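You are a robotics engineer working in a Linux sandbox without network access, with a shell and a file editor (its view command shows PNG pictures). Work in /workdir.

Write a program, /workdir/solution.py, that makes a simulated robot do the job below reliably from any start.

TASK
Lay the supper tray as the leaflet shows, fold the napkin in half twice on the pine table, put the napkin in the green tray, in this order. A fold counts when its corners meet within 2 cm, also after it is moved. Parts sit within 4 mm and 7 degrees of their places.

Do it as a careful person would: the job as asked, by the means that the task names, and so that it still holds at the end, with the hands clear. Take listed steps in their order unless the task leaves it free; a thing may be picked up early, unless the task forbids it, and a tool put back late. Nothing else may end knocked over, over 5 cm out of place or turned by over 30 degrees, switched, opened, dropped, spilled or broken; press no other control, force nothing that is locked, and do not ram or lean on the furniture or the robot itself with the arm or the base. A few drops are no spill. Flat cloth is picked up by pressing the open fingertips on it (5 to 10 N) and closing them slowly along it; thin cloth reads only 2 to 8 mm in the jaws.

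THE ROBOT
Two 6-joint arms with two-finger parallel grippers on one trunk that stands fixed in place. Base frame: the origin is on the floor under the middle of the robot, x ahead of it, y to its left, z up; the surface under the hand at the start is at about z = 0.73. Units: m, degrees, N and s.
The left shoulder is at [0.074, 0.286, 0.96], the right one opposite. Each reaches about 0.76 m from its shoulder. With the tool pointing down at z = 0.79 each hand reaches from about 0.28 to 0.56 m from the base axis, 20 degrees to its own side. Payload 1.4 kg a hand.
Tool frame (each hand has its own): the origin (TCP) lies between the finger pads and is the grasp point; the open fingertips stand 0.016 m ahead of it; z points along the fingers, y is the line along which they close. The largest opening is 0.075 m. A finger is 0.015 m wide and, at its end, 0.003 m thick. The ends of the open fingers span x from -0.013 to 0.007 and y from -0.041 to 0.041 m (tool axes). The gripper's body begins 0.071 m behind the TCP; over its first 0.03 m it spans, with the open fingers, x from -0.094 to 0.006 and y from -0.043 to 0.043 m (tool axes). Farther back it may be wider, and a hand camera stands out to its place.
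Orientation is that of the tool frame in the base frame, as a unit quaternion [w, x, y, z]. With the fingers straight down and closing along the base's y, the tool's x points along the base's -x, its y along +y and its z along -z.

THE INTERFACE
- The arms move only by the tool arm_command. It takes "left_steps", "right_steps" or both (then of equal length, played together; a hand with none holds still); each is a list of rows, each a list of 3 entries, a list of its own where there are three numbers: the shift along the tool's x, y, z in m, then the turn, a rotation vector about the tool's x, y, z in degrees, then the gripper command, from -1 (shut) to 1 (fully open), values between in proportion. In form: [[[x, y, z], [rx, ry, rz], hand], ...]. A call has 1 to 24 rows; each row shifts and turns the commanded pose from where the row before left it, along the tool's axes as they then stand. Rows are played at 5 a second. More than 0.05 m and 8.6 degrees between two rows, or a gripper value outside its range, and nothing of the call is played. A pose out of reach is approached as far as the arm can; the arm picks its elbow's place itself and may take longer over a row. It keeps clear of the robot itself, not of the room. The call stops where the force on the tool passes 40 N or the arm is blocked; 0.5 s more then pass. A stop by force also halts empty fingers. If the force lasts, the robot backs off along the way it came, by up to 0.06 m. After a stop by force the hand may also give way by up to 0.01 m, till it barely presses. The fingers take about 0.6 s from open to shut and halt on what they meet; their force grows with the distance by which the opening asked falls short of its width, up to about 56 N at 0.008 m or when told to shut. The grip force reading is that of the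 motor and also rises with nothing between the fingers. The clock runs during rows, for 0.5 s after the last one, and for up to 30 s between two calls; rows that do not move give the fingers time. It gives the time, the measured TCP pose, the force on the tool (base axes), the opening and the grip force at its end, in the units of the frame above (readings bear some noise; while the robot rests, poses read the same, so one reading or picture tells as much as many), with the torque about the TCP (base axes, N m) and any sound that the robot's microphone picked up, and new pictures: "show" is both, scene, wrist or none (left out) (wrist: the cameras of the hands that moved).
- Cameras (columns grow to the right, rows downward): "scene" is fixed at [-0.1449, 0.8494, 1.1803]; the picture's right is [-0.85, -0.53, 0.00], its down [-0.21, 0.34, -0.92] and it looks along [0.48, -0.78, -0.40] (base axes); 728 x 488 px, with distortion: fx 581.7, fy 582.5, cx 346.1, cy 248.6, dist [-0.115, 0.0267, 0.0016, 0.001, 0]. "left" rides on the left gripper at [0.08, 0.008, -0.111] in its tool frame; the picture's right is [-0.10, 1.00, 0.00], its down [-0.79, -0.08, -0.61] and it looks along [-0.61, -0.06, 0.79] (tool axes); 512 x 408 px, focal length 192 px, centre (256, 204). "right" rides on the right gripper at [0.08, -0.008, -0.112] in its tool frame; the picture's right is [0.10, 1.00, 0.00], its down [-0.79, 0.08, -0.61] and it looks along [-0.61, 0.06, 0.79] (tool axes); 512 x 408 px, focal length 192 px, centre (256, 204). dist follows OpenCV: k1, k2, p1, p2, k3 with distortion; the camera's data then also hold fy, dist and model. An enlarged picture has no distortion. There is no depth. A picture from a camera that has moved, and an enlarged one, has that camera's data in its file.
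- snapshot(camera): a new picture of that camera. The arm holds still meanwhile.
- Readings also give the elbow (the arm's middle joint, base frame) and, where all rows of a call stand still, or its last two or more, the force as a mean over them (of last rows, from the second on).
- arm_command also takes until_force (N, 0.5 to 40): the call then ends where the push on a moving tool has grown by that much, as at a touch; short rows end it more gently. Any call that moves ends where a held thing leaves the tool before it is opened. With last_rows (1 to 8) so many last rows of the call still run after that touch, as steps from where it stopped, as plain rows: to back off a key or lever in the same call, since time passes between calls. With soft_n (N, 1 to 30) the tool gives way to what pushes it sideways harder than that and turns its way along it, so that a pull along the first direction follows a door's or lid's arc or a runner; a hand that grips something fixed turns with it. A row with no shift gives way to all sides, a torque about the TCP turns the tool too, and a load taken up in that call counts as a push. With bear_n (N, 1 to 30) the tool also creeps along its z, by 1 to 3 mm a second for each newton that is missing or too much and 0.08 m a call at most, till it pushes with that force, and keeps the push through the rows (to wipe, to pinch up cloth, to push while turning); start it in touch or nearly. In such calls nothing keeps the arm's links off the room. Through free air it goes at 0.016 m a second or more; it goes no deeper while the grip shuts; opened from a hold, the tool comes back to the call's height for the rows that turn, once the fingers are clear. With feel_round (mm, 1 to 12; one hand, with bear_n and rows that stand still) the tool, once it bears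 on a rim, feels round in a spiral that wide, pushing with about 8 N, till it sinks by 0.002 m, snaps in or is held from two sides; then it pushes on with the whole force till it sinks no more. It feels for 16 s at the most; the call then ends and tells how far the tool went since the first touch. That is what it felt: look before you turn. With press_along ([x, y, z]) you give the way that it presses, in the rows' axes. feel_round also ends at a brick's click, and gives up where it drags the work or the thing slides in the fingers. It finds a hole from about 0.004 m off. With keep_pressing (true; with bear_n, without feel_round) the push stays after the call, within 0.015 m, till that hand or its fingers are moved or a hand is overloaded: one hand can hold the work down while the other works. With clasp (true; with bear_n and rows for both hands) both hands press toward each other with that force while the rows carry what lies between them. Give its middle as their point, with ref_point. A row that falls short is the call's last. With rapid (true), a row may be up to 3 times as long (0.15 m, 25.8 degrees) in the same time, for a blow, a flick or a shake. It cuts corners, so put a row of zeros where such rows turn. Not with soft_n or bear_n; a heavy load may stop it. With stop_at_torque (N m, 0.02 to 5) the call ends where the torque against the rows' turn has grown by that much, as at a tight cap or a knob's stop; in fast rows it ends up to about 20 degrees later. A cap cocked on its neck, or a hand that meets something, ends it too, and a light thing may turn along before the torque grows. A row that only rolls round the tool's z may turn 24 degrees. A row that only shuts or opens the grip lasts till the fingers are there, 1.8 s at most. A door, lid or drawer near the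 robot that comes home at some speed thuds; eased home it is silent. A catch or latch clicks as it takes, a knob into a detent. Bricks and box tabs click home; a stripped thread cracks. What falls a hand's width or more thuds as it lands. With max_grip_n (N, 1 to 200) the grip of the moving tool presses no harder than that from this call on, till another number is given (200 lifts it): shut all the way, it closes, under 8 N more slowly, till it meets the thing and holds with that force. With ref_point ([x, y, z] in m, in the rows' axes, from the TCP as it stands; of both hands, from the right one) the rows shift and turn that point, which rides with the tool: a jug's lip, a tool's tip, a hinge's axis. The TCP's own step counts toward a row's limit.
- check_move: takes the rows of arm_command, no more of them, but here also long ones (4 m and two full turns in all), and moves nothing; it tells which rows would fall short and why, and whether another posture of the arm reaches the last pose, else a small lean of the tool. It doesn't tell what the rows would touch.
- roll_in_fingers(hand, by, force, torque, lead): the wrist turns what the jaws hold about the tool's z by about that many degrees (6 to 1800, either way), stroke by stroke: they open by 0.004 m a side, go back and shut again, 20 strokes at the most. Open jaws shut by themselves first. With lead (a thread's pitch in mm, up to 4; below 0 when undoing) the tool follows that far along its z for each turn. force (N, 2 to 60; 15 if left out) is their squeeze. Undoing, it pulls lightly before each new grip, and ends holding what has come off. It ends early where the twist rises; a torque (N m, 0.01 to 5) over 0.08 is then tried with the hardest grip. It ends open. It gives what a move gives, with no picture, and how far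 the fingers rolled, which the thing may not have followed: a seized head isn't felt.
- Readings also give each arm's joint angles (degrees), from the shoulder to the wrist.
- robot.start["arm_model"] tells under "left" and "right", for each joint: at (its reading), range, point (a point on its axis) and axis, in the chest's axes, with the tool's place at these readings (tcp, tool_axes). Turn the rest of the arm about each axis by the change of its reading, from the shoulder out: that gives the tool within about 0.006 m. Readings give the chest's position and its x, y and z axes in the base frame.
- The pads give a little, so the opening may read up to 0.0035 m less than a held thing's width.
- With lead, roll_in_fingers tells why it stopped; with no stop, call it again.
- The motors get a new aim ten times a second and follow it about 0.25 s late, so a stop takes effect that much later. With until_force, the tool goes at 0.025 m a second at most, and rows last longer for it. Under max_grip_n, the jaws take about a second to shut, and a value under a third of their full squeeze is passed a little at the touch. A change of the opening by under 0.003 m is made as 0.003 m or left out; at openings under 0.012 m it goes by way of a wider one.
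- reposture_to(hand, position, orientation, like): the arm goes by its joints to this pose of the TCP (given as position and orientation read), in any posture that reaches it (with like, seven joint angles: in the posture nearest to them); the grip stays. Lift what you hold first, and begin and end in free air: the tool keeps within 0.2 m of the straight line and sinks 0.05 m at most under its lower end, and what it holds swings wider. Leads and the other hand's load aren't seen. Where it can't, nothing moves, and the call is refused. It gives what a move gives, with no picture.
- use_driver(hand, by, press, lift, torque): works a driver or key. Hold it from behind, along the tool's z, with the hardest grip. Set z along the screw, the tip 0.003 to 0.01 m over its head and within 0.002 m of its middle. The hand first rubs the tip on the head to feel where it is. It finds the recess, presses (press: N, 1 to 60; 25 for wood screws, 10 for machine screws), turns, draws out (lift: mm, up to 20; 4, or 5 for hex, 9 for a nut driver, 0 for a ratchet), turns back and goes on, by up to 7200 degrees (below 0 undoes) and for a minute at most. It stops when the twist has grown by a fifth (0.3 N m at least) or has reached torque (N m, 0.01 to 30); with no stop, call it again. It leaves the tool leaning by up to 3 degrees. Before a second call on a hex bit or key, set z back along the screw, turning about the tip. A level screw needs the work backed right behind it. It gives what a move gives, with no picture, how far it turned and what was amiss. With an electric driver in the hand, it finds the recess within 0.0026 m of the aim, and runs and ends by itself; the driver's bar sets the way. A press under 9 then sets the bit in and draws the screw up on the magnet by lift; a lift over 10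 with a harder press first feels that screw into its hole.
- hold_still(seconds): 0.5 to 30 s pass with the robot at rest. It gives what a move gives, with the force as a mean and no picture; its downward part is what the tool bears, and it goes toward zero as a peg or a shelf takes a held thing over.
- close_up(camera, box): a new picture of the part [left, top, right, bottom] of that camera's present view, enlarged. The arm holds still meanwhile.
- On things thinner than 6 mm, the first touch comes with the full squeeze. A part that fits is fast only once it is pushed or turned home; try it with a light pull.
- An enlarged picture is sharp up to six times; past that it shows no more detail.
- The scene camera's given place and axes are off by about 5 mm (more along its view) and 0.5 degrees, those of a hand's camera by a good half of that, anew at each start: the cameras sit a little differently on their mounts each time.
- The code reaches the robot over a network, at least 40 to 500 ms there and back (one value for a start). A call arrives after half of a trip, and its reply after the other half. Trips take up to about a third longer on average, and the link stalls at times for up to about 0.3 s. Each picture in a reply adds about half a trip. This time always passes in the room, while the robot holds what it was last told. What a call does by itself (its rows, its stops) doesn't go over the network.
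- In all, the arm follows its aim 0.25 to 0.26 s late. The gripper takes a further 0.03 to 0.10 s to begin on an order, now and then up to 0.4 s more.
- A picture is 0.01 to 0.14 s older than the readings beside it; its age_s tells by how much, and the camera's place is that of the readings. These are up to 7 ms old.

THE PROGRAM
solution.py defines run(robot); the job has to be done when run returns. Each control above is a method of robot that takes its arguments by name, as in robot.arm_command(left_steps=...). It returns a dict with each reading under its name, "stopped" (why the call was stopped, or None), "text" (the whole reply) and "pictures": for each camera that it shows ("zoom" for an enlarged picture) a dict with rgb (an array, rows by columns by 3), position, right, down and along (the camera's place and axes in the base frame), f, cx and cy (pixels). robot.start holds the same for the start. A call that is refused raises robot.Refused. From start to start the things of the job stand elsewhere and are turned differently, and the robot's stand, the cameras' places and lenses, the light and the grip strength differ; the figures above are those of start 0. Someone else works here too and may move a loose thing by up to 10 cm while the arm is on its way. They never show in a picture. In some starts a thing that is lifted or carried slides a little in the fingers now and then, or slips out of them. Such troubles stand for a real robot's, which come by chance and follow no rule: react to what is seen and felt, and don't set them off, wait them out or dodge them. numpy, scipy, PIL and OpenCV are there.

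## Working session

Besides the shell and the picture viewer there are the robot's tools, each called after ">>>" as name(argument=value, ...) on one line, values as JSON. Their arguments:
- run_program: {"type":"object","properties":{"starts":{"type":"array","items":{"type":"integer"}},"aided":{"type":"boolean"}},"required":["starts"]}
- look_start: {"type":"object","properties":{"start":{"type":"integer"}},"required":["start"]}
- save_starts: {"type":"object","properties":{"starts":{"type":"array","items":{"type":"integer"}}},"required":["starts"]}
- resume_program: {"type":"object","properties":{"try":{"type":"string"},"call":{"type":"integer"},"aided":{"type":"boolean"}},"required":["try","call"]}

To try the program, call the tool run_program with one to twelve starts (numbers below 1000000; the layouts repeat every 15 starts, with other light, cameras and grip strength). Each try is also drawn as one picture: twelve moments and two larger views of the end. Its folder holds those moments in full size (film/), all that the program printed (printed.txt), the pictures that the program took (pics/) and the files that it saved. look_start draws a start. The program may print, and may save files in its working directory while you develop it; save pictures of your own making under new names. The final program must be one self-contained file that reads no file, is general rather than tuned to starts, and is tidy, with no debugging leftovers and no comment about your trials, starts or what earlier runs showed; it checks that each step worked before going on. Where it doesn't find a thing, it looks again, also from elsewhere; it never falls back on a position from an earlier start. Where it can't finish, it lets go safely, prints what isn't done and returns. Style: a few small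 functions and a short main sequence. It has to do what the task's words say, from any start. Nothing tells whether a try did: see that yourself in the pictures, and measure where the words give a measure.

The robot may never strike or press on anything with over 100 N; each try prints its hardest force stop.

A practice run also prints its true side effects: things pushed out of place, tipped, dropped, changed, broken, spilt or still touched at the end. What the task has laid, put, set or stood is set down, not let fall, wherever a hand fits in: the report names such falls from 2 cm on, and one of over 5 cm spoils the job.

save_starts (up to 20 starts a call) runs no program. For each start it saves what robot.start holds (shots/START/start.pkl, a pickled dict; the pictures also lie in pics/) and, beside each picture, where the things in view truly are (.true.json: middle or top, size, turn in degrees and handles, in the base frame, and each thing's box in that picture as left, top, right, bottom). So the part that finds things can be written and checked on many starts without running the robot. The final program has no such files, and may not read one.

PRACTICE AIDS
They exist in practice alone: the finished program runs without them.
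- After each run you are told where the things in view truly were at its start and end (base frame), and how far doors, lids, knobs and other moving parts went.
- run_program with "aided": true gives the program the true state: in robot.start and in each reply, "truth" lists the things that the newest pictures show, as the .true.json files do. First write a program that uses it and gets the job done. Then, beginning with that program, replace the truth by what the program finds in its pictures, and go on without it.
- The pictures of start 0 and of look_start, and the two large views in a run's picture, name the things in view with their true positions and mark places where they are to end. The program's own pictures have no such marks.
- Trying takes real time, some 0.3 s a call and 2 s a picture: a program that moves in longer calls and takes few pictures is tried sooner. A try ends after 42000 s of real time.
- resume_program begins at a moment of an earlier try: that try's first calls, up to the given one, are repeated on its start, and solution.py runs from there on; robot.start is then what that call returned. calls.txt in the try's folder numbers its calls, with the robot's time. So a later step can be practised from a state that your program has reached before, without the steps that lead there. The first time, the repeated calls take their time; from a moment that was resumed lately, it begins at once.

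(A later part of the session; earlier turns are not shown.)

```bash
cd /workdir && cat src/d_moving.py src/e_survey.py src/f_finding.py
```

```text
# ---------------------------------------------------------------- moving

PLAY = np.radians(0.45)    # how far a joint at rest may lag behind its command


def row(begin, end, opening):
    step = np.linalg.inv(begin) @ end
    return [step[:3, 3].tolist(), np.degrees(turn_of(step[:3, :3])).tolist(),
            float(np.clip(2 * opening / WIDE - 1, -1, 1))]


def allowed(arm, path, opening):
    """Whether the arm can pass through these poses, with a little to spare toward the robot's body."""
    if min(map(arm.room, path)) < 1:
        return False
    readings = [arm.aim] + [arm.reading_for(shifted(target, (-0.005, 0, 0))) for target in path]
    steps = [row(a, b, opening) for a, b in zip(readings, readings[1:])]
    return "fall short" not in arm.robot.check_move(**{arm.hand + "_steps": steps})["text"]


def play(rows, **options):
    """Send each arm's rows of (reading, opening); the reply to the last call."""
    for first in range(0, max(map(len, rows.values())), 24):
        steps = {}
        for arm, own in rows.items():
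            for reading, arm.asked in own[first:first + 24]:
                steps.setdefault(arm.hand + "_steps", []).append(row(arm.aim, reading, arm.asked))
                arm.aim = reading
        reply = arm.robot.arm_command(**steps, **options)
        reply["stopped"] = reply["stopped"] or next((key for key in reply if "out of reach" in key), None)
        for arm in rows:
            arm.read(reply)
            jacobian = arm.chain.forward(arm.joints)[1]
            lag = np.clip(np.linalg.pinv(jacobian) @ difference(arm.reading, arm.aim), -PLAY, PLAY)
            if reply["stopped"]:
                arm.aim, arm.load = arm.reading, 0.0
            elif not arm.load:
                arm.aim = advanced(arm.reading, jacobian @ lag)
        if reply["stopped"]:
            break
    return reply


def move(paths, step=0.03, opening=None, **options):
    """Lead each arm through its poses, the arms in step with each other; the opening is for the last leg."""
    rows, stations = {arm: [(arm.aim, None)] for arm in paths}, list(zip(*paths.values()))
    for targets in stations:
        if min(arm.room(target) for arm, target in zip(paths, targets)) < 0:
            raise Failed("a pose is out of reach")
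        legs = {arm: (rows[arm][-1][0], difference(rows[arm][-1][0], arm.reading_for(target)))
                for arm, target in zip(paths, targets)}
        count = 1 + int(max(max(np.linalg.norm(way[:3]) / step, np.linalg.norm(way[3:]) / 0.14)
                            for _, way in legs.values()))
        for arm, (begin, way) in legs.items():
            jaws = opening if opening is not None and targets is stations[-1] else arm.asked
            rows[arm] += [(advanced(begin, way * (i + 1) / count), jaws) for i in range(count)]
    reply = play({arm: own[1:] for arm, own in rows.items()}, **options)
    if reply["stopped"] and "until_force" not in options:
        raise Failed(f"a move was stopped: {reply['stopped']}")
    return reply


def grip(arms, opening, count=1, **options):
    return play({arm: [(arm.aim, value) for value in np.linspace(arm.asked, opening, count + 1)[1:]]
                 for arm in arms}, **options)


def steer(targets):
    """A short move, reckoned from where the hands have got to, which makes up for the joints' friction."""
    errors = {arm: difference(arm.tool(), target) for arm, target in targets.items()}
    count = 1 + int(max(np.linalg.norm(error * [1, 1, 1, 0.1, 0.1, 0.1]) for error in errors.values()) / 0.007)
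    reply = play({arm: [(advanced(arm.aim, error * (i + 1) / count), arm.asked) for i in range(count)]
                  for arm, error in errors.items()})
    TRACE("steer", *[np.round(difference(t, a.tool())[:3] * 1e3, 1) for a, t in targets.items()])  # DEV
    if reply["stopped"]:
        raise Failed(f"a move was stopped: {reply['stopped']}")


def glance(arm, around=None):
    """A new picture from this hand: all of its view, or enlarged to just hold the points."""
    if around is None:
        return View(arm, arm.robot.snapshot(camera=arm.hand)["pictures"][arm.hand])
    lens = arm.robot.start["pictures"][arm.hand]
    size = np.array(lens["rgb"].shape[1::-1])
    local = apply(np.linalg.inv(arm.tool() @ arm.camera_in_tool()), around)
    pixels = lens["f"] * local[:, :2] / np.maximum(local[:, 2:], 1e-3) + [lens["cx"], lens["cy"]]
    low = np.clip(pixels.min(axis=0), 0, size - 64)
    box = np.r_[low, np.clip(pixels.max(axis=0), low + 64, size)]
    return View(arm, arm.robot.close_up(camera=arm.hand, box=[int(v) for v in box])["pictures"]["zoom"])


# ---------------------------------------------------------------- looking round

# Poses (x, y, z, yaw, tilt, roll) of the left and the right hand, well above all that stands on the table.
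LOOKOUTS = [
    ((0.33, 0.28, 0.93, 0, -5, 0), (0.30, -0.28, 0.93, 0, -5, 0)),
    ((0.38, 0.28, 0.90, 70, 5, 0), (0.36, -0.20, 0.88, -75, 10, 0)),
    ((0.35, -0.08, 0.90, -5, -5, -20), (0.45, -0.32, 0.93, 0, 0, 0)),
    ((0.40, 0.28, 0.88, -75, 15, 0), (0.38, -0.30, 0.88, 70, 15, 0)),
]
TRAYS = {"tray": ("red", TRAY_HALF, 0.008), "green tray": ("green", (GREEN_HALF, GREEN_HALF), 0.02)}


def lookout(x, y, z, *angles):
    return pose((x, y, z), pointing(*angles))


def find_tray(view, name, known):
    """Search the whole view for one of the trays; if its place is known, this tells the arm's errors."""
    estimate, (colour, half, height) = view.arm.estimate, TRAYS[name]
    masks = from_above(view, TABLE + height)
    score, x, y, yaw = best_match(masks[colour], ~masks[colour], masks["seen"], [rectangle(*half)], range(-40, 45, 8))
    TRACE("find", name, np.round([score, x, y, yaw], 3))  # DEV
    if score < 0.5:
        return False
    if not known:
        estimate.put(name, flat_pose(x, y, TABLE, yaw), [0.05, 0.05, 1e-4, 1e-4, 1e-4, 0.2])
    middle = view.pixels((x, y, TABLE))
    mean, _ = estimate.solve(lambda m: (view.pixels(estimate.get(name, m)[:3], view.camera(m)) - middle) / 4,
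                             [view.arm.hand, name], estimate.mean, 99)
    return fit(view, name, 0.014 if known else 0.025, mean=mean)


def find_wall(view):
    """Where the table ends to the right of the tray, counted from the tray's middle."""
    estimate, masks = view.arm.estimate, from_above(view)
    x, y = estimate.get("tray")[:2]
    rows, ys = np.abs(GRID[:, 0, 0] - x - 0.15) < 0.2, GRID[0, :, 1]
    bare = masks["wood"][rows].sum(axis=0) <= 0.25 * masks["seen"][rows].sum(axis=0)
    wall = ys[bare & (ys < y - TRAY_HALF[1] - 0.02)].max()
    TRACE("wall", wall - y)  # DEV
    return wall - y


def survey(arms):
    """Look at the trays from several sides, which finds them and tells the arms' errors."""
    reply, known, walls, views = arms[0].robot.start, set(), [], {arm: [] for arm in arms}
    for poses in [None] + LOOKOUTS:
        if poses:
            reply = move({arm: [lookout(*p)] for arm, p in zip(arms, poses)}, show="wrist")
        for arm, nearest in zip(arms[::-1], TRAYS):
            view = View(arm, reply["pictures"][arm.hand])
            views[arm].append(view)
            for name in dict.fromkeys([nearest, "tray"]):
                if (name == nearest or name in known) and find_tray(view, name, name in known):
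                    known.add(name)
            if nearest == "tray" and "tray" in known:
                walls.append(find_wall(view))
    for arm in arms:
        view = View(arm, reply["pictures"][arm.hand])
        view.rgb = np.mean([v.rgb for v in views[arm]], axis=0)
        fit_fingers(view)
    if len(known) < len(TRAYS):
        raise Failed("the trays were not found")
    arm.estimate.reset("wall", arm.estimate.get("tray")[1] + np.median(walls), [0.01])


# ---------------------------------------------------------------- finding a way

HOVER = 0.05
CLEAR = TABLE + 0.11    # a hand at this height passes over all that stands on the table


def hand_points(opening):
    """Points all over the hand, in the tool's frame."""
    return np.concatenate([np.linspace(a, b, 5) for piece in gripper_pieces(opening) + WRIST
                           for a, b in itertools.combinations(np.array(piece), 2)])


def clearance(estimate, points, but=None):
    """How far the points stay from the wall and from the vessels."""
    gaps = [points[:, 1].min() - estimate.get("wall")[0]]
    for name in VESSELS.keys() & estimate.slots.keys() - {but}:
        x, y, z = (points - estimate.get(name)[:3]).T
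        gaps.append(np.maximum(np.hypot(x, y) - VESSELS[name].radius, z - VESSELS[name].height).min())
    return min(gaps)


def plan_way(arm, begin, end, points, heights, load=None):
    """The lowest, and then the straightest, way on which these points of the tool pass the other things."""
    def gap(frame):
        return clearance(arm.estimate, apply(frame, points), load)

    way = (end - begin)[:3, 3]
    halfway = arm.tool((arm.joints_for(begin)[0] + arm.joints_for(end)[0]) / 2)[:3, :3]
    asides = sorted(np.linspace(-0.12, 0.12, 13), key=abs)
    for height, aside, share in itertools.product(heights, asides, (0.5, 0.25, 0.75)):
        bend = pose(begin[:3, 3] + share * way + aside * unit(np.cross(UP, way)), halfway)
        if load:
            bend[:3, :3] = advanced(begin, share * difference(begin, end))[:3, :3]
        path = [shifted(frame, height * UP) for frame in (begin, bend, end)]
        needed = min(0.012, gap(path[0]) - 0.002, gap(path[2]) - 0.002)
        if all(gap(advanced(a, part * difference(a, b))) > needed for a, b in zip(path, path[1:])
               for part in np.linspace(0, 1, 9)) and allowed(arm, path, arm.opening):
            TRACE("way", height, share, round(aside, 2), round(needed, 3))  # DEV
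            return path
    raise Failed("there is no free way for the hand")


def travel(arm, target, opening):
    """Take the empty hand up, across and down to a pose."""
    begin, end = (shifted(frame, max(0, CLEAR - frame[2, 3]) * UP) for frame in (arm.tool(), target))
    path = plan_way(arm, begin, end, hand_points(max(opening, arm.opening)), (0, -0.02))
    move({arm: path + [target] * (not np.allclose(path[-1], target))}, opening=opening)


def overlook(arm, point, distance=0.32):
    """A pose from which the hand's camera has the point in the middle of its free view."""
    yaw = yaw_of(point - arm.chain.points[0])
    sight = arm.mount[:3, 3] + distance * np.array([-0.2, 0, 0.98])
    targets = [pose(point - pointing(yaw, tilt) @ sight, pointing(yaw, tilt)) for tilt in range(-10, 46, 5)]
    return max(targets, key=lambda target: min(arm.room(target), 25))


# ---------------------------------------------------------------- finding the tableware

# How uncertain the place and the lean of a thing are.
STANDING = [0.02, 0.02, 0.0005, 0.01, 0.01]
PERCHED = [0.01, 0.01, 0.003, 0.08, 0.08]
# Places to look at, in the tray's frame.
SEARCHED = [(0.17, 0, 0), (0.29, 0, 0), (0, 0.3, 0), (0.2, 0.15, 0), (0, 0.15, 0), (0, 0, 0)]


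def place_of(estimate, name):
    return estimate.where("tray") @ pose(PLACES[name])


def spot_vessel(view, name):
    """The place with the best round rim of the right size and colour."""
    vessel = VESSELS[name]
    masks = from_above(view, TABLE + vessel.height)
    dx, dy = np.gradient(cv2.GaussianBlur(np.log(masks["rgb"] + 10), (0, 0), 0.8), axis=(0, 1))
    grain = np.sum((dx + 1j * dy) ** 2, axis=2) / (np.sum(dx ** 2 + dy ** 2, axis=2) + 0.003) * masks["seen"]
    cells = np.add.outer(np.arange(-30, 31), 1j * np.arange(-30, 31)) * CELL
    ring = np.exp(-((np.abs(cells) - vessel.radius) / CELL) ** 2)
    roundness = signal.fftconvolve(grain, ring * np.exp(-2j * np.angle(cells)) / ring.sum(), "same").real
    colour, napkin = (cv2.GaussianBlur(np.float32(masks[key]), (0, 0), 0.7 * vessel.radius / CELL)
                      for key in (vessel.colour, "blue"))
    reached = np.linalg.norm(GRID - view.arm.chain.points[0, :2], axis=2) < 0.72
    score = roundness * np.minimum(colour / (0.1 if vessel.colour == "navy" else 0.3), 1) * (napkin < 0.2) * reached
    cell = np.unravel_index(score.argmax(), score.shape)
    TRACE("spot", name, round(score[cell], 2), round(colour[cell], 2), GRID[cell])  # DEV
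    return flat_pose(*GRID[cell]) if score[cell] > 0.35 else None


def spot_stick(view, name):
    """The pose of the best pale line, other than the one that the other chopstick makes."""
    estimate, height = view.arm.estimate, TABLE + STAND_TOP + STICK_THICK / 2
    masks = from_above(view, height)
    pale = np.log(masks["rgb"].min(axis=2) + 10)
    ridge = cv2.morphologyEx(pale, cv2.MORPH_TOPHAT, np.ones((7, 7))) > 0.16
    ridge &= ~ndimage.binary_closing(masks["blue"], iterations=5)
    for other in set(STICKS) & estimate.slots.keys() - {name}:
        local = np.abs((GRID - estimate.get(other)[:2]) @ estimate.where(other)[:2, :2])
        ridge &= (local[..., 0] > 0.007) | (local[..., 1] > STICK_HALF + 0.01)
    ground = masks["wood"] | masks["brown"] | masks["red"] | masks["blue"]
    score, x, y, yaw = best_match(ridge, ground, masks["seen"], [rectangle(0.002, STICK_HALF)], range(-50, 51, 2))
    TRACE("spot", name, np.round([score, x, y, yaw], 3))  # DEV
    return flat_pose(x, y, height, yaw) if score > 0.3 else None


def look(arm):
    """A new picture; the trays in it tell the arm's present errors."""
    view = glance(arm)
    view.trays = [name for name in TRAYS if fit(view, name, 0.006)]
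    return view


def measure(arm, name, frame):
    """Find a thing close to where it is expected, in an enlarged picture."""
    over_tray = np.all(np.abs(apply(np.linalg.inv(arm.estimate.where("tray")), frame[:3, 3])[:2]) < np.add(TRAY_HALF, 0.02))
    if name in VESSELS:
        arm.estimate.put(name, frame, (PERCHED if over_tray else STANDING) + [1e-4])
    else:
        arm.estimate.put(name, frame, [0.02, 0.02, 0.001, 0.015, 1e-4, 0.1])
    view = glance(arm, np.concatenate([apply(frame, BODIES[name]) + margin for margin in circle(0.015, 4)]))
    return fit(view, name, *((0.008, 0.6) if name in VESSELS else (0.005, 0.72)), edges=EDGES if over_tray else ON_WOOD)


def find(view, name):
    """Search the whole view for a piece of tableware."""
    frame = (spot_vessel if name in VESSELS else spot_stick)(view, name)
    return frame is not None and measure(view.arm, name, frame)


def search(arm, names):
    """Look where the things were seen last, and then from elsewhere, till they are found."""
    estimate, missing = arm.estimate, list(names)
    tray = estimate.where("tray")
    points = [estimate.get(name)[:3] for name in names if name in estimate.slots]
    for x, y, _ in points + list(apply(tray, SEARCHED if names[0] in VESSELS else SEARCHED[2:])):
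        travel(arm, overlook(arm, np.array([max(x, 0.28), max(y, tray[1, 3] - 0.03), TABLE])), WIDE)
        view = look(arm)
        missing = [name for name in missing if not find(view, name)]
        if not missing:
            return
    raise Failed(f"the {missing[0]} was not found")
```

```bash
cd /workdir && cat src/g_laying.py src/h_touch.py
```

```text
# ---------------------------------------------------------------- laying the tray

def holds(name):
    """Ways to hold a thing, as the tilt and the tool's pose in the thing's frame."""
    if name in STICKS:
        return [(tilt, tips_at(np.array([0, -0.012 * side, -0.003]), pointing(90 * side, tilt)))
                for side in (1, -1) for tilt in (0, -10, 10, -20, 20)]
    vessel, tilts = VESSELS[name], (0, 10, 20, 30, 35, 40, 45, 50)
    if 2 * vessel.radius < WIDE:
        return [(tilt, pose((-0.002, 0, 0.7 * vessel.height + 0.006), pointing(0, tilt))) for tilt in tilts]
    return [(tilt, tips_at(np.array([0.0002 * tilt - 0.005, side * (vessel.radius - 0.005), vessel.height - 0.015]),
                           pointing(0, tilt, -11 * side))) for side in (1, -1) for tilt in tilts]


def plan_grip(arm, name, opening):
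    """The tool's poses, in the thing's frame, to take it where it is and to put it on its place."""
    estimate, plans = arm.estimate, []
    # A vessel may be turned about its upright; a chopstick rolls about its length to suit the jaws.
    angles = np.arange(-135, 136, 15) if name in VESSELS else np.arange(0, 26, 5)
    spins = [pose(rotation=turn(np.radians(angle) * np.eye(3)[2 if name in VESSELS else 1])) for angle in angles]
    ends = level(estimate.where(name)), place_of(estimate, name)
    hands = hand_points(opening), hand_points(OPENINGS[name][2])

    def cost(tool, hand):
        gap = clearance(estimate, apply(tool, hand), name)
        room = min(arm.room(tool), arm.room(shifted(tool, HOVER * UP))) if gap > 0.003 else -1
        return 0.01 / min(gap, 0.02) + 8 / min(room, 35) if room > 2 else np.inf

    @functools.cache
    def free(end, spin, hold):
        return allowed(arm, [ends[end] @ spins[spin] @ holds(name)[hold][1]], opening)

    turning = np.abs(np.subtract.outer(angles, angles)) / 300 if name in VESSELS else np.add.outer(angles, angles) / 30
    for k, (tilt, hold) in enumerate(holds(name)):
        costs = np.add.outer(*([cost(end @ spin @ hold, hand) for spin in spins] for end, hand in zip(ends, hands)))
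        plans += [(costs[i, j] + turning[i, j] + abs(tilt) / 50, i, j, k)
                  for i, j in np.argwhere(np.isfinite(costs)) if abs(angles[i] - angles[j]) < 170]
    for _, i, j, k in sorted(plans):
        if free(0, i, k) and free(1, j, k):
            TRACE("plan", name, round(_, 2), "tilt", holds(name)[k][0], "spins", angles[i], angles[j])  # DEV
            return spins[i] @ holds(name)[k][1], spins[j] @ holds(name)[k][1]
    raise Failed(f"the {name} can't be reached")


def holding(arm):
    return arm.asked < 0.001 < arm.opening


def pick_up(arm, name, hold, opening):
    """Close in on a thing, looking once more just before the fingers reach it, and take it."""
    estimate = arm.estimate

    def above(height):
        return shifted(level(estimate.where(name)) @ hold, height * UP)

    travel(arm, above(HOVER), opening)
    look(arm)
    for heights in ([0.03], [0.012, 0.0]):
        if not measure(arm, name, level(estimate.where(name))):
            raise Failed(f"the {name} is no longer there")
        for height in heights:
            steer({arm: above(height)})
    TRACE("picture", arm, name)  # DEV
    if np.linalg.norm(difference(arm.tool(), above(0))[:3]) > 0.006:
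        raise Failed(f"the fingers did not get round the {name}")
    grip([arm], 0.0, 4, max_grip_n=30)
    if not holding(arm):
        raise Failed(f"the fingers missed the {name}")


def set_down(arm, name, hold):
    """Carry a thing to its place, see how it lies in the fingers, and lower it till it all but touches."""
    estimate = arm.estimate
    points = np.r_[hand_points(arm.opening), apply(np.linalg.inv(hold), BODIES[name])]
    path = plan_way(arm, arm.tool(), place_of(estimate, name) @ hold, points, (0.026, 0.045, 0.08), name)
    move({arm: path[:1]}, step=0.008)
    move({arm: path[1:]}, step=0.02)
    for heights in ([0.02, 0.015], [0.011, 0.007, 0.004, 0.0015 if name in STICKS else 0]):
        look(arm)
        if measure(arm, name, arm.tool() @ np.linalg.inv(hold)):
            hold = np.linalg.inv(estimate.where(name)) @ arm.tool()
        TRACE("error", arm, name)  # DEV
        for height in heights:
            steer({arm: shifted(place_of(estimate, name) @ hold, height * UP)})
    TRACE("picture", arm, name)  # DEV
    grip([arm], OPENINGS[name][2], 2)
    steer({arm: shifted(arm.tool(), HOVER * UP)})


def let_go(arm):
    """Lower what the hand holds till it touches down, open the fingers and raise the hand."""
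    if holding(arm):
        for _ in range(3):
            grip([arm], 0.0, 20, bear_n=3)
        grip([arm], min(WIDE, arm.opening + 0.012), 2)
    if arm.tool()[2, 3] < CLEAR:
        play({arm: [(shifted(arm.aim, height * UP), arm.asked) for height in np.linspace(0.01, 0.06, 6)]})


def in_place(estimate, name):
    off = np.linalg.inv(place_of(estimate, name)) @ estimate.where(name)
    TRACE("off", name, np.round(off[:3, 3] * 1e3, 1), round(lean_of(off), 1))  # DEV
    if name in VESSELS:    # a vessel that stands level near its ring stands in it
        return np.linalg.norm(off[:3, 3]) < 0.005 and lean_of(off) < 3.5
    return np.linalg.norm(off[:2, 3]) < 0.0027 and abs(yaw_of(off[:3, 0])) < 4


def lay(arm, name):
    """Put a thing on its place, trying again till it is seen to sit there."""
    estimate, seen = arm.estimate, name in arm.estimate.slots
    for _ in range(6):
        if not seen:
            search(arm, [name])
        if in_place(estimate, name):
            return
        beside = name in STICKS and np.linalg.norm(difference(estimate.where(name), place_of(estimate, name))[:3]) < 0.04
        opening = OPENINGS[name][2 if beside else 0]
        try:
            take, put = plan_grip(arm, name, opening)
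            pick_up(arm, name, take, opening)
            set_down(arm, name, put)
            look(arm)
            seen = measure(arm, name, place_of(estimate, name))
        except Failed as trouble:
            print(f"Trying the {name} again: {trouble}")
            let_go(arm)
            seen = False
    raise Failed(f"the {name} is not in its place")


def lay_tray(arm):
    search(arm, list(VESSELS))
    for name in PLACES:
        lay(arm, name)
        TRACE("FINAL")  # DEV
        TRACE("error", arm, name)  # DEV


# ---------------------------------------------------------------- touching the cloth

STIFFNESS = np.array([80, 80, 80, 11, 10, 10])    # of the joints, in N m for each radian
CLOTH = 0.0013


def tip(arm):
    return apply(arm.tool(), (0, 0, TIP))


def bearing(arm, target, force):
    """The command under which the fingertips, held up at this pose, press straight down with that force."""
    joints = arm.joints_for(target)[0]
    jacobian = arm.chain.forward(joints + arm.estimate.get(arm.hand)[:6])[1]
    torques = jacobian.T @ np.r_[-force * UP, np.cross(TIP * target[:3, 2], -force * UP)]
    return arm.chain.forward(joints + torques / STIFFNESS)[0]


def stroke(plans, **options):
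    """Lead each arm through its rows of (pose, opening, downward force)."""
    if min(arm.room(target) for arm, plan in plans.items() for target, _, _ in plan) < 0:
        raise Failed("a pose is out of reach")
    for arm, plan in plans.items():
        arm.load = max(arm.load, *(force for _, _, force in plan))
    reply = play({arm: [(bearing(arm, target, force), opening) for target, opening, force in plan]
                  for arm, plan in plans.items()}, **options)
    if reply["stopped"]:
        raise Failed(f"a stroke was stopped: {reply['stopped']}")
    for arm, plan in plans.items():
        arm.load = plan[-1][2]
    return reply


def feel_height(arm, height):
    """Take in that the fingertips rest this high above the table."""
    def residuals(mean):
        return (apply(arm.tool(mean=mean), (0, 0, TIP))[2:] - TABLE - height) / 0.0006
    arm.estimate.update(residuals, [arm.hand, arm.slack], 12)
```

```bash
cd /workdir/dev && cat cl.py cl2.py cl3.py e17.py
```

```text
flat=lambda p:A([p[0],p[1],TABLE])
X,Y=np.eye(3)[:2]
def least_tilt(arm,points,yaw,lo=0):
    for tilt in range(lo,51,5):
        if all(arm.room(tips_at(p,pointing(yaw,tilt)))>15 for p in points): return tilt
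    raise Failed('no tilt')
def lean(R,d,a): return turn(np.cross(d,UP)*np.radians(a))@R
def leaned(arm,p,R,d,lo=0):
    for a in (*range(lo,61,5),*range(lo,-40,-5)):
        t=tips_at(p,lean(R,d,a))
        if arm.room(t)>10: return t
    raise Failed('no lean')
def finger_at(p,R,side,w):
    return tips_at(p-R[:,1]*np.sign(R[:,1]@side)*w/2,R)
_move=move
def move(paths,**k):
    try: return _move(paths,**k)
    except Failed as e:
        if 'held thing' not in str(e) or min(a.opening for a in paths)<.0005: raise
        print('HELD again',[round(a.opening*1e3,1) for a in paths]); return _move({a:p[-1:] for a,p in paths.items()},**k)
def lift(aa,h=.06,**k): move({a:[shifted(a.tool(),UP*h)] for a in aa},step=.015,**k)
def tips(aa):
    for a in aa: a.robot.close_up(camera=a.hand,box=[126,70,386,278])
def hover(G,w):
    x=move({a:[shifted(g,UP*.055)] for a,g in G.items()},opening=w,show='wrist')
    for a in G:
        v=View(a,x['pictures'][a.hand])
        for nm in TRAYS: fit(v,nm,.007)
def pinch(G,w,F=9,n=10,hs=(.025,.011),show='none'):
    arms=list(G)
    for h in hs: steer({a:shifted(g,UP*h) for a,g in G.items()})
    o=dict(bear_n=F,press_along=(-arms[0].tool()[2,:3]).tolist())
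    grip(arms,w,7,**o,max_grip_n=200)
    for a in arms: d=difference(G[a],a.tool()); print('touch',(d[:3]*1e3).round(1),np.degrees(d[3:]).round(1))
    for _ in range(3):
        x=grip(arms,0,n,**o,show=show)
        if not x['stopped']: break
        for a in arms: a.asked=a.opening
        n=2+int(arms[0].opening/.006)
    for a in arms: d=difference(G[a],a.tool()); print('touch1',(d[:3]*1e3).round(1),np.degrees(d[3:]).round(1))
    print('HELD',[round(a.opening*1e3,1) for a in arms])
    if min(a.opening for a in arms)<.0004: raise Failed('empty')
def scoop(E,s,m=.012,thick=.0013,F=5,n=8,TH=0):
    arms=list(E); w=s+m
    def P(a,k):
        e,nn,R=E[a]; return finger_at(e+nn*(m-w*k),lean(R,-nn,np.degrees(thick/w)+TH*k**3),nn,w*(1-k))
    hover({a:P(a,0) for a in arms},w)
    for h in(.025,.01): steer({a:shifted(P(a,0),UP*h) for a in arms})
    o=dict(bear_n=F,press_along=(-arms[0].tool()[2,:3]).tolist())
    grip(arms,w,7,**o,max_grip_n=200); tips(arms)
    for _ in range(3):
        k0=max(0,1-max(a.opening for a in arms)/w)
        x=play({a:[(advanced(a.aim,difference(P(a,k0),P(a,k))),w*(1-k)) for k in np.linspace(k0,1,2+int(n*(1-k0)))[1:]] for a in arms},**o)
        if not x['stopped']: break
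    tips(arms)
    print('HELD',[round(a.opening*1e3,1) for a in arms])
    if min(a.opening for a in arms)<.0004: raise Failed('empty')
def begin(r,bowl=1):
    k0=None
    if BLOBS: arms,k0=resume(r); est=arms[0].estimate; bowl=0
    else:
        est=Estimate(); arms=[Arm(r,h,est) for h in HANDS]; r.arms=arms
        survey(arms)
    left,right=arms
    if bowl:
        move({left:[lookout(.33,.4,.93,0,0)]}); search(right,list(VESSELS)); lay(right,'rice bowl')
        travel(right,lookout(.36,-.2,.88,80,10),WIDE); move({left:[lookout(.36,.22,.88,-80,10)]})
    W=est.where('tray')@np.linalg.inv(flat_pose(*r.T['supper tray']['centre'][:2]))
    def nap(tag=''):
        t=r.T['napkin']; C=A(t['own_corners']); print('  napkin',tag,t['own_corners'],t['top_z'],t['lies_open'],'d',[round(np.linalg.norm(C[i]-C[j])*1e3) for i,j in((0,3),(1,2),(0,1),(2,3),(0,2),(1,3))]); return apply(W,C)
    k={198:30,-1846:35,-712:37,173:38,-3108:45,-880:50,-590:52,2134:53,-113: 60, 111: 67, 174: 68, 30: 75, 434: 82, 185: 83}.get(round(r.start['pictures']['scene']['position'][0]*1e4))
    return est,arms,nap,k0 or k

def ease(arms,h=.002):
    z={a:tip(a)[2]+h for a in arms}; st=.012
    for _ in range(12):
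        low=[a for a in arms if tip(a)[2]<z[a]]
        if not low: break
        play({a:[(shifted(a.aim,UP*st),a.asked)] for a in low}); st=.005
    print('eased',_,[round((tip(a)[2]-TABLE)*1e3,1) for a in arms])
def pinch2(G,w,F,rest,nap):
    arms=list(G)
    for h in(.025,.011): steer({a:shifted(g,UP*h) for a,g in G.items()})
    o=dict(bear_n=F,press_along=(-arms[0].tool()[2,:3]).tolist())
    grip(arms,w,7,**o,max_grip_n=200); grip(arms,rest,7,**o); nap('gather')
    ease(arms); nap('eased'); grip(arms,0,4,show='wrist')
    print('HELD',[round(a.opening*1e3,1) for a in arms])
    if min(a.opening for a in arms)<.0004: raise Failed('empty')
def green_edge(est): return apply(est.where('green tray'),np.c_[rectangle(.102,.102),np.zeros(4)])[:,1].min()
def fold1(arms,nap,w1=.056,F1=8,rest=.02,IN=.015):
    left,right=arms; sg={left:1,right:-1}; est=left.estimate
    C=nap(); ml,mr=flat((C[1]+C[2])/2),flat((C[0]+C[3])/2); u=unit(ml-mr); d=np.cross(u,UP); c=(ml+mr)/2
    p={a:c+sg[a]*u*(.161-IN) for a in arms}
    tilt=max(least_tilt(a,[p[a]+UP*.06],yaw_of(-sg[a]*u),5) for a in arms)
    R={a:pointing(yaw_of(-sg[a]*u),tilt) for a in arms}; G={a:tips_at(p[a],R[a]) for a in arms}
    hover(G,w1); pinch2(G,w1,F1,rest,nap); C=nap('pinched')
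    print('asym',[round(((C[i]+C[j])/2-tip(a))@d*2e3) for a,i,j in((left,1,2),(right,0,3))])
    move({a:[shifted(a.tool(),UP*.04),leaned(a,p[a]+UP*.175,R[a],d)] for a in arms},step=.02)
    xf=est.where('tray')[0,3]+.10; yc=green_edge(est)-.035-.161
    R={a:pointing(-sg[a]*90,tilt) for a in arms}
    at=lambda a,s,h,lo=0:leaned(a,A([xf+s,yc+sg[a]*(.161-IN),TABLE+h]),R[a],X,lo)
    far=min(.25,.70-xf); print('xf',xf,yc,far)
    move({a:[at(a,far,.165,40)] for a in arms},step=.02); nap('hang1')
    move({a:[at(a,far-.01,.15,40),at(a,.10,.10,40),at(a,.03,.03,40),at(a,0,.012,40)] for a in arms},step=.02)
    move({a:[at(a,-.003,.016,40)] for a in arms},opening=.02); move({a:[at(a,-.04,.06,40)] for a in arms},step=.015)
    return nap('FOLD1')
def scoop2(a,e,nn,R,s,m,F,cap,thick=.0022,n=8):
    w=s+m
    def P(k): return finger_at(e+nn*(m-w*k),lean(R,-nn,min(cap,np.degrees(thick/(w*(1-k)+.003)))),nn,w*(1-k))
    hover({a:P(0)},w)
    for h in(.025,.01): steer({a:shifted(P(0),UP*h)})
    o=dict(bear_n=F,press_along=(-a.tool()[2,:3]).tolist())
    grip([a],w,7,**o,max_grip_n=200); tips([a])
    for _ in range(3):
        k0=max(0,1-a.opening/w)
        x=play({a:[(advanced(a.aim,difference(P(k0),P(k))),w*(1-k)) for k in np.linspace(k0,1,2+int(n*(1-k0)))[1:]]},**o)
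        if not x['stopped']: break
    dd=difference(P(1),a.tool()); print('drift',(dd[:3]*1e3).round(1),np.degrees(dd[3:]).round(1))
    tips([a]); print('HELD',round(a.opening*1e3,1))
def drift(G,tag): print(tag,*['%s%s'%((d[:3]*1e3).round(1),np.degrees(d[3:]).round(1)) for d in(difference(g,a.tool()) for a,g in G.items())])
def gather(G,w,F,amount=.03,th=CLOTH,up=.008,n=6):
    """G: tips on the table"""
    G={a:shifted(g,UP*th) for a,g in G.items()}
    move({a:[shifted(g,UP*.022)] for a,g in G.items()},opening=w,step=.02,max_grip_n=200)
    stroke({a:[(shifted(g,UP*h),w,f) for h,f in((.012,0),(.005,0),(0,0),(0,F/3),(0,F*2/3),(0,F))] for a,g in G.items()}); drift(G,'touch')
    for a in G: feel_height(a,th)
    stroke({a:[(g,o,F) for o in np.linspace(w,w-amount,n+1)[1:]] for a,g in G.items()}); drift(G,'touch1'); print('open',[round(a.opening*1e3,1) for a in G])
    return stroke({a:[(shifted(g,UP*h),w-amount,f) for h,f in((0,F/2),(0,0),(up/2,0),(up,0))] for a,g in G.items()})
def shut(G,h=.006,**k):
    if max(abs(tip(a)[2]-TABLE-h) for a in G)>.0015: steer({a:shifted(a.tool(),UP*(TABLE+h-tip(a)[2])) for a in G})
    grip(list(G),0,4,**k); print('HELD',[round(a.opening*1e3,1) for a in G],[float(round((tip(a)[2]-TABLE)*1e3,1)) for a in G])
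    if min(a.opening for a in G)<.0004: raise Failed('empty')
def fold1(arms,nap,w1=.053,F1=8,amount=.031,IN=.015,LE=25):
    left,right=arms; sg={left:1,right:-1}; est=left.estimate
    C=nap(); ml,mr=flat((C[1]+C[2])/2),flat((C[0]+C[3])/2); u=unit(ml-mr); d=np.cross(u,UP); c=(ml+mr)/2
    p={a:c+sg[a]*u*(.161-IN) for a in arms}
    tilt=max(least_tilt(a,[p[a]+UP*.06],yaw_of(-sg[a]*u),5) for a in arms)
    R={a:pointing(yaw_of(-sg[a]*u),tilt) for a in arms}; G={a:tips_at(p[a],R[a]) for a in arms}
    hover(G,w1); gather(G,w1,F1,amount); nap('gather'); shut(G,show='wrist'); C=nap('pinched')
    move({a:[shifted(a.tool(),UP*.04),leaned(a,p[a]+UP*.175,R[a],d)] for a in arms},step=.02)
    xf=est.where('tray')[0,3]+.11; yc=green_edge(est)-.035-.161
    R={a:pointing(-sg[a]*90,tilt) for a in arms}
    at=lambda a,s,h,lo=0:leaned(a,A([xf+s,yc+sg[a]*(.162-IN),TABLE+h]),R[a],X,lo)
    far=min(.25,.70-xf); print('xf',xf,yc,far)
    move({a:[at(a,far,.165,40)] for a in arms},step=.02); nap('hang1')
    move({a:[at(a,far-.01,.15,40),at(a,.10,.10,40),at(a,.03,.03,LE),at(a,0,.012,LE)] for a in arms},step=.02)
    move({a:[at(a,-.002,.016,LE)] for a in arms},opening=.016); move({a:[at(a,-.008,.04,LE),at(a,0,.09,LE)] for a in arms},step=.015,show='wrist')
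    return nap('FOLD1')
def scoop3(a,e,nn,R,s=.047,m=.012,F=6,rest=.022,th=.0024):
    w=s+m
    P=lambda o:finger_at(e-nn*s+UP*th,lean(R,-nn,np.degrees(th/(o+.003))),-nn,o)
    hover({a:P(w)},w); move({a:[shifted(P(w),UP*.02)]},max_grip_n=200)
    stroke({a:[(shifted(P(w),UP*h),w,f) for h,f in((.012,0),(.005,0),(0,0),(0,F/2),(0,F))]}); drift({a:P(w)},'touch'); feel_height(a,th/2); tips([a])
    stroke({a:[(P(o),o,F) for o in np.linspace(w,rest,8)[1:]]}); drift({a:P(rest)},'touch1'); tips([a])
    stroke({a:[(shifted(P(rest),UP*h),rest,f) for h,f in((0,F/2),(0,0),(.004,0))]}); shut([a],.005)
def under(a,path,nn,R,w=.035,F=1.5):
    """slide the lower finger over the table along path, then shut on it"""
    pt=lambda p,h=0,o=w:finger_at(p+UP*(h+.002),R,nn,o)
    move({a:[pt(path[0],.025)]},opening=w)
    stroke({a:[(pt(path[0],h),w,f) for h,f in((.014,0),(.006,0),(0,0),(0,F),(0,F))]}); drift({a:pt(path[0])},'touch'); tips([a])
    for p,q in zip(path,path[1:]):
        stroke({a:[(pt(x),w,F) for x in np.linspace(p,q,2+int(np.linalg.norm(q-p)/.008))[1:]]}); drift({a:pt(q)},'slid'); tips([a])
    stroke({a:[(pt(q,0,o),o,F*o/w) for o in np.linspace(w,0,7)[1:]]}); print('HELD',round(a.opening*1e3,1))
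    if a.opening<.0004: raise Failed('empty')
def gap_between(a,ha,b,hb):
    def one(a,ha,b,hb):
        c=rectangle(*ha); P=np.concatenate([np.linspace(p,q,12) for p,q in zip(c,np.roll(c,1,0))]); f=np.linalg.inv(b)@a
        q=np.abs(P@f[:2,:2].T+f[:2,3])-hb; return (np.linalg.norm(np.maximum(q,0),axis=1)+np.minimum(q.max(axis=1),0)).min()
    return min(one(a,ha,b,hb),one(b,hb,a,ha))
def plan_drag(N,tray,green,stand):
    H=(.163,.163); cs=np.c_[rectangle(*H),np.zeros(4)]; far=max(apply(N,cs)[:,0].max(),tray[0,3]+.37)
    def cost(v):
        f=flat_pose(v[0],v[1],TABLE,v[2]*200)
        lack=[need-gap_between(f,H,o,h) for o,h,need in((green,(.102,.102),.016),(tray,TRAY_HALF,.008),(stand,(.032,.095),.014))]+[(apply(f,cs)[:,0].max()-far)*.3]
        return np.sum(np.maximum(lack,0)**2)+.002*np.sum((v-v0)**2)+.03*v[2]**2
    from scipy.optimize import minimize
    v0=np.r_[N[:2,3],yaw_of(N[:3,0])/200]
    b=min((minimize(cost,v0+[dx,0,a],method='Powell',options=dict(xtol=1e-3,direc=np.eye(3)*.01)) for dx in(0,.06) for a in(-.04,.04)),key=lambda r:r.fun)
    return flat_pose(*b.x[:2],TABLE,b.x[2]*200),np.sqrt([cost(v0),b.fun])
def frame_of(C):
    u=unit(flat(C[1])-flat(C[0])); d=unit(flat(C[0])-flat(C[3])); c=flat(C[0])+(u-d)*.161
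    return flat_pose(*c,yaw_of(d+np.cross(u,UP)))
def drag(a,N,M,F=5,w=.07):
    p=A([.04,-.10,CLOTH]); y=yaw_of(apply(N,p)-a.chain.points[0])-yaw_of(N[:3,0])
    t=max(least_tilt(a,[apply(f,p)+UP*.05],yaw_of(f[:3,0])+y,5) for f in(N,M)); h=tips_at(p,pointing(y,t))
    travel(a,shifted(N@h,UP*.03),w); look(a)
    stroke({a:[(shifted(N@h,UP*z),w,f) for z,f in((.016,0),(.006,0),(0,0),(0,F/2),(0,F))]}); drift({a:N@h},'touch'); feel_height(a,CLOTH)
    D=difference(N,M); n=3+int(np.linalg.norm(D*[1,1,1,.15,.15,.15])/.008)
    stroke({a:[(advanced(N,D*[k**.7,k**1.6,0,0,0,k])@h,w,F) for k in np.linspace(0,1,n)[1:]]+[(M@h,w,F/2),(M@h,w,1)]}); drift({a:M@h},'dragged')
    stroke({a:[(shifted(M@h,UP*z),w,0) for z in(0,.008,.025,.05,.08)]},show='wrist')
def fold1(arms,nap,yl,w1=.053,F1=8,amount=.031,IN=.015,LE=25):
    left,right=arms; sg={left:1,right:-1}; est=left.estimate
    C=nap(); ml,mr=flat((C[1]+C[2])/2),flat((C[0]+C[3])/2); u=unit(ml-mr); d=np.cross(u,UP); c=(ml+mr)/2
    p={a:c+sg[a]*u*(.161-IN) for a in arms}
    T={a:least_tilt(a,[p[a]+UP*.06],yaw_of(-sg[a]*u),5) for a in arms}; print('tilt',list(T.values()))
    R={a:pointing(yaw_of(-sg[a]*u),T[a]) for a in arms}; G={a:tips_at(p[a],R[a]) for a in arms}
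    hover(G,w1); gather(G,w1,F1,amount); shut(G,show='wrist'); C=nap('pinched')
    print('NOTE sides',[round(np.linalg.norm(C[i]-C[j])*1e3) for i,j in((1,2),(0,3))])
    move({a:[shifted(a.tool(),UP*.04),leaned(a,p[a]+UP*.175,R[a],d)] for a in arms},step=.02)
    xf=est.where('tray')[0,3]+.115; yc=yl-.161
    R={a:pointing(-sg[a]*90,T[a]) for a in arms}
    at=lambda a,s,h,lo=0:leaned(a,A([xf+s,yc+sg[a]*(.162-IN),TABLE+h]),R[a],X,lo)
    far=min(.24,.69-xf); print('xf',xf,yc,far)
    move({a:[at(a,far,.17,40)] for a in arms},step=.02)
    move({a:[at(a,far-.01,.15,40),at(a,.10,.10,40),at(a,.03,.03,LE),at(a,0,.012,LE)] for a in arms},step=.02)
    move({a:[at(a,-.002,.016,LE)] for a in arms},opening=.016); move({a:[at(a,-.008,.04,LE),at(a,0,.09,LE)] for a in arms},step=.015,show='wrist')
    return nap('FOLD1')
def carry(a,nap,mid,u,LC=42):
    est=a.estimate; d=np.cross(u,UP)
    travel(a,overlook(a,mid+u*.05,.26),.035); v=look(a)
    P=GRID[from_above(v,TABLE+.008)['blue']]-mid[:2]; b=P@u[:2]; b=b[(abs(P@d[:2])<.012)&(abs(b)<.14)].max(); print('NOTE edge',round((b+.08)*1e3))
    e=mid+u*b; tilt=next(t for t in range(10,46,5) if a.room(tips_at(e+UP*.03,lean(pointing(yaw_of(d),t),-u,LC)))>10 or t==45)
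    R=lean(pointing(yaw_of(d),tilt),-u,LC); travel(a,finger_at(e+u*.012+UP*.05,R,u,.035),.035)
    under(a,[e+u*.012,e-u*.014],u,R); nap('held')
    green=est.where('green tray'); g=green[:3,1]; R2=pointing(yaw_of(g)-90,tilt)
    to=lambda s,h,lo=LC:leaned(a,green[:3,3]+g*s+UP*h,R2,-g,lo)
    move({a:[shifted(a.tool(),UP*.04+u*.01),to(-.17,.075),to(-.07,.065),to(0,.055),to(.066,.04,30),to(.07,.025,25)]},step=.016)
    grip([a],.016,2); move({a:[to(.1,.07,25),leaned(a,green[:3,3]+[-.03,0,.17],pointing(0),X)]},step=.02,opening=WIDE,show='wrist'); scene_zoom(green[:3,3],.14); nap('TRAY')
def main(r):
    est,arms,nap,k=begin(r,0); left,right=arms; k=layout(r)
    V={0:('B',.035,35,.047),8:('C',.044,.0,58),5:('B',.045,-30,.047),7:('C',.044,.015,58),11:('B',.035,-20,.044),9:('C',.032,.01,50),
       14:('B',.045,0,.040),13:('C',.06,.01,62),1:('B',.04,45,.040),3:('B',.055,-35,.044),12:('B',.035,-35,.050),10:('C',.044,.025,58)}[k]; print('LAY',*V)
    move({left:[lookout(.33,.4,.93,0,0)]}); search(right,list(VESSELS))
    for n in VESSELS: lay(right,n); TRACE('error',right,n)
    W=est.where('tray')@np.linalg.inv(flat_pose(*r.T['supper tray']['centre'][:2])); t=r.T['chopstick stand']
    N=frame_of(nap('first')); M,c=plan_drag(N,est.where('tray'),est.where('green tray'),W@flat_pose(*t['centre'][:2],TABLE,t['yaw']+90))
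    D=difference(N,M); print('NOTE drag',(D[:2]*1e3).round(),round(np.degrees(D[5])),(c*1e3).round())
    if c[0]-c[1]>.004: drag(right,N,M); D=difference(M,frame_of(nap('dragged'))); print('NOTE miss',(D[:2]*1e3).round(),round(np.degrees(D[5]))); scene_zoom(M[:3,3],.25)
    travel(right,lookout(.40,-.2,.88,80,10),WIDE); move({left:[lookout(.40,.2,.88,-80,10)]})
    C=fold1(arms,nap,.02)
    el,er=flat((C[1]+C[2])/2),flat((C[0]+C[3])/2); u=unit(el-er); d=np.cross(u,UP); y0=yaw_of(d); a=right
    e=el-d*.08; g=er-d*.08
    move({left:[lookout(.42,.30,.86,-60,30)],right:[lookout(e[0]-.09,e[1]-.1,.85,30,25)]},opening=WIDE)
    def see(tag,p): scene_zoom(p,.14); return nap(tag)
    if V[0]=='B':
        _,H,LE,s=V
        tilt=least_tilt(a,[e+UP*.06-u*.015],y0,20); R=pointing(y0,tilt); print('tilt',tilt)
        scoop3(a,e,u,R,s,m=.008); see('scooped',e-u*.05)
        Rt=lambda b:pointing(y0,np.interp(b,(.12,.25),(20,tilt)))
        at=lambda b,h:leaned(a,g+u*b+UP*h,Rt(b),u,int(np.interp(b,(.2,.28),(LE,LE/4))))
        move({a:[at(.322-s-.005,H*.7),at(.322-s-.04,H),at(.16,H),at(s+.016,H),at(s+.004,.018)]},step=.012); see('down',g+u*.08)
        Rf=a.tool()[:3,:3]; w=.016; pt=lambda b,h,x=0,w=w:tips_at(g+u*b+UP*(h+w/2*abs(Rf[2,1]))+d*x,Rf)
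        move({a:[pt(s+.002,.013)]},opening=w,step=.006); move({a:[pt(-.01,.011),pt(-.01,.05),pt(.07,.06,-.06)]},step=.012); see('swept',g+u*.08)
        Rf=lean(pointing(y0,10),u,25); grip([a],0.)
        move({a:[pt(b,h,x,0) for b,h,x in((.06,.019,-.05),(-.005,.017,-.068),(0,.05,-.06),(.06,.05,.0))]},step=.014)
        Rf=lean(pointing(y0,30),u,10)
        move({a:[pt(b,h,x,0) for b,h,x in((.06,.04,.045),(.06,.012,.045),(-.005,.010,.065),(0,.06,.04))]},step=.014)
    else:
        _,H,px,L=V; M=el-d*.159; p=M+d*.018-u*.018
        ori=lambda f,l:lean(pointing(y0+90-f,0),d,l); R=ori(0,48)
        hover({a:finger_at(p-d*.03,R,-d,.035)},.035); under(a,[p-d*.03,p],-d,R); k=H/.044
        at=lambda f,l,b,h,x=0:tips_at(p-u*b+UP*h-d*x,ori(f,l))
        move({a:[at(30,50,.004*k,.022*k,px/2),at(60,L-3,.012*k,.036*k,px),at(90,L,.028*k,H,px)]},step=.008); see('scooped',e-u*.05)
        move({a:[at(120,L-3,.05*k,.042*k,px),at(150,48,.075*k,.036,px/2),at(175,35,.11*k,.035)]},step=.01); see('flip',e-u*.08)
        move({a:[at(175,25,.17,.035),at(175,25,.275,.035),at(175,25,.286,.018)]},step=.012); see('down',g+u*.08)
        grip([a],.016); move({a:[at(175,25,.286,.04,.014),at(175,20,.286,.08,.01)]},step=.012)
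    travel(a,lookout(.36,-.33,.90,30,10),WIDE); see('FOLD2',g+u*.08)
    carry(left,nap,g+u*.08,u)
```

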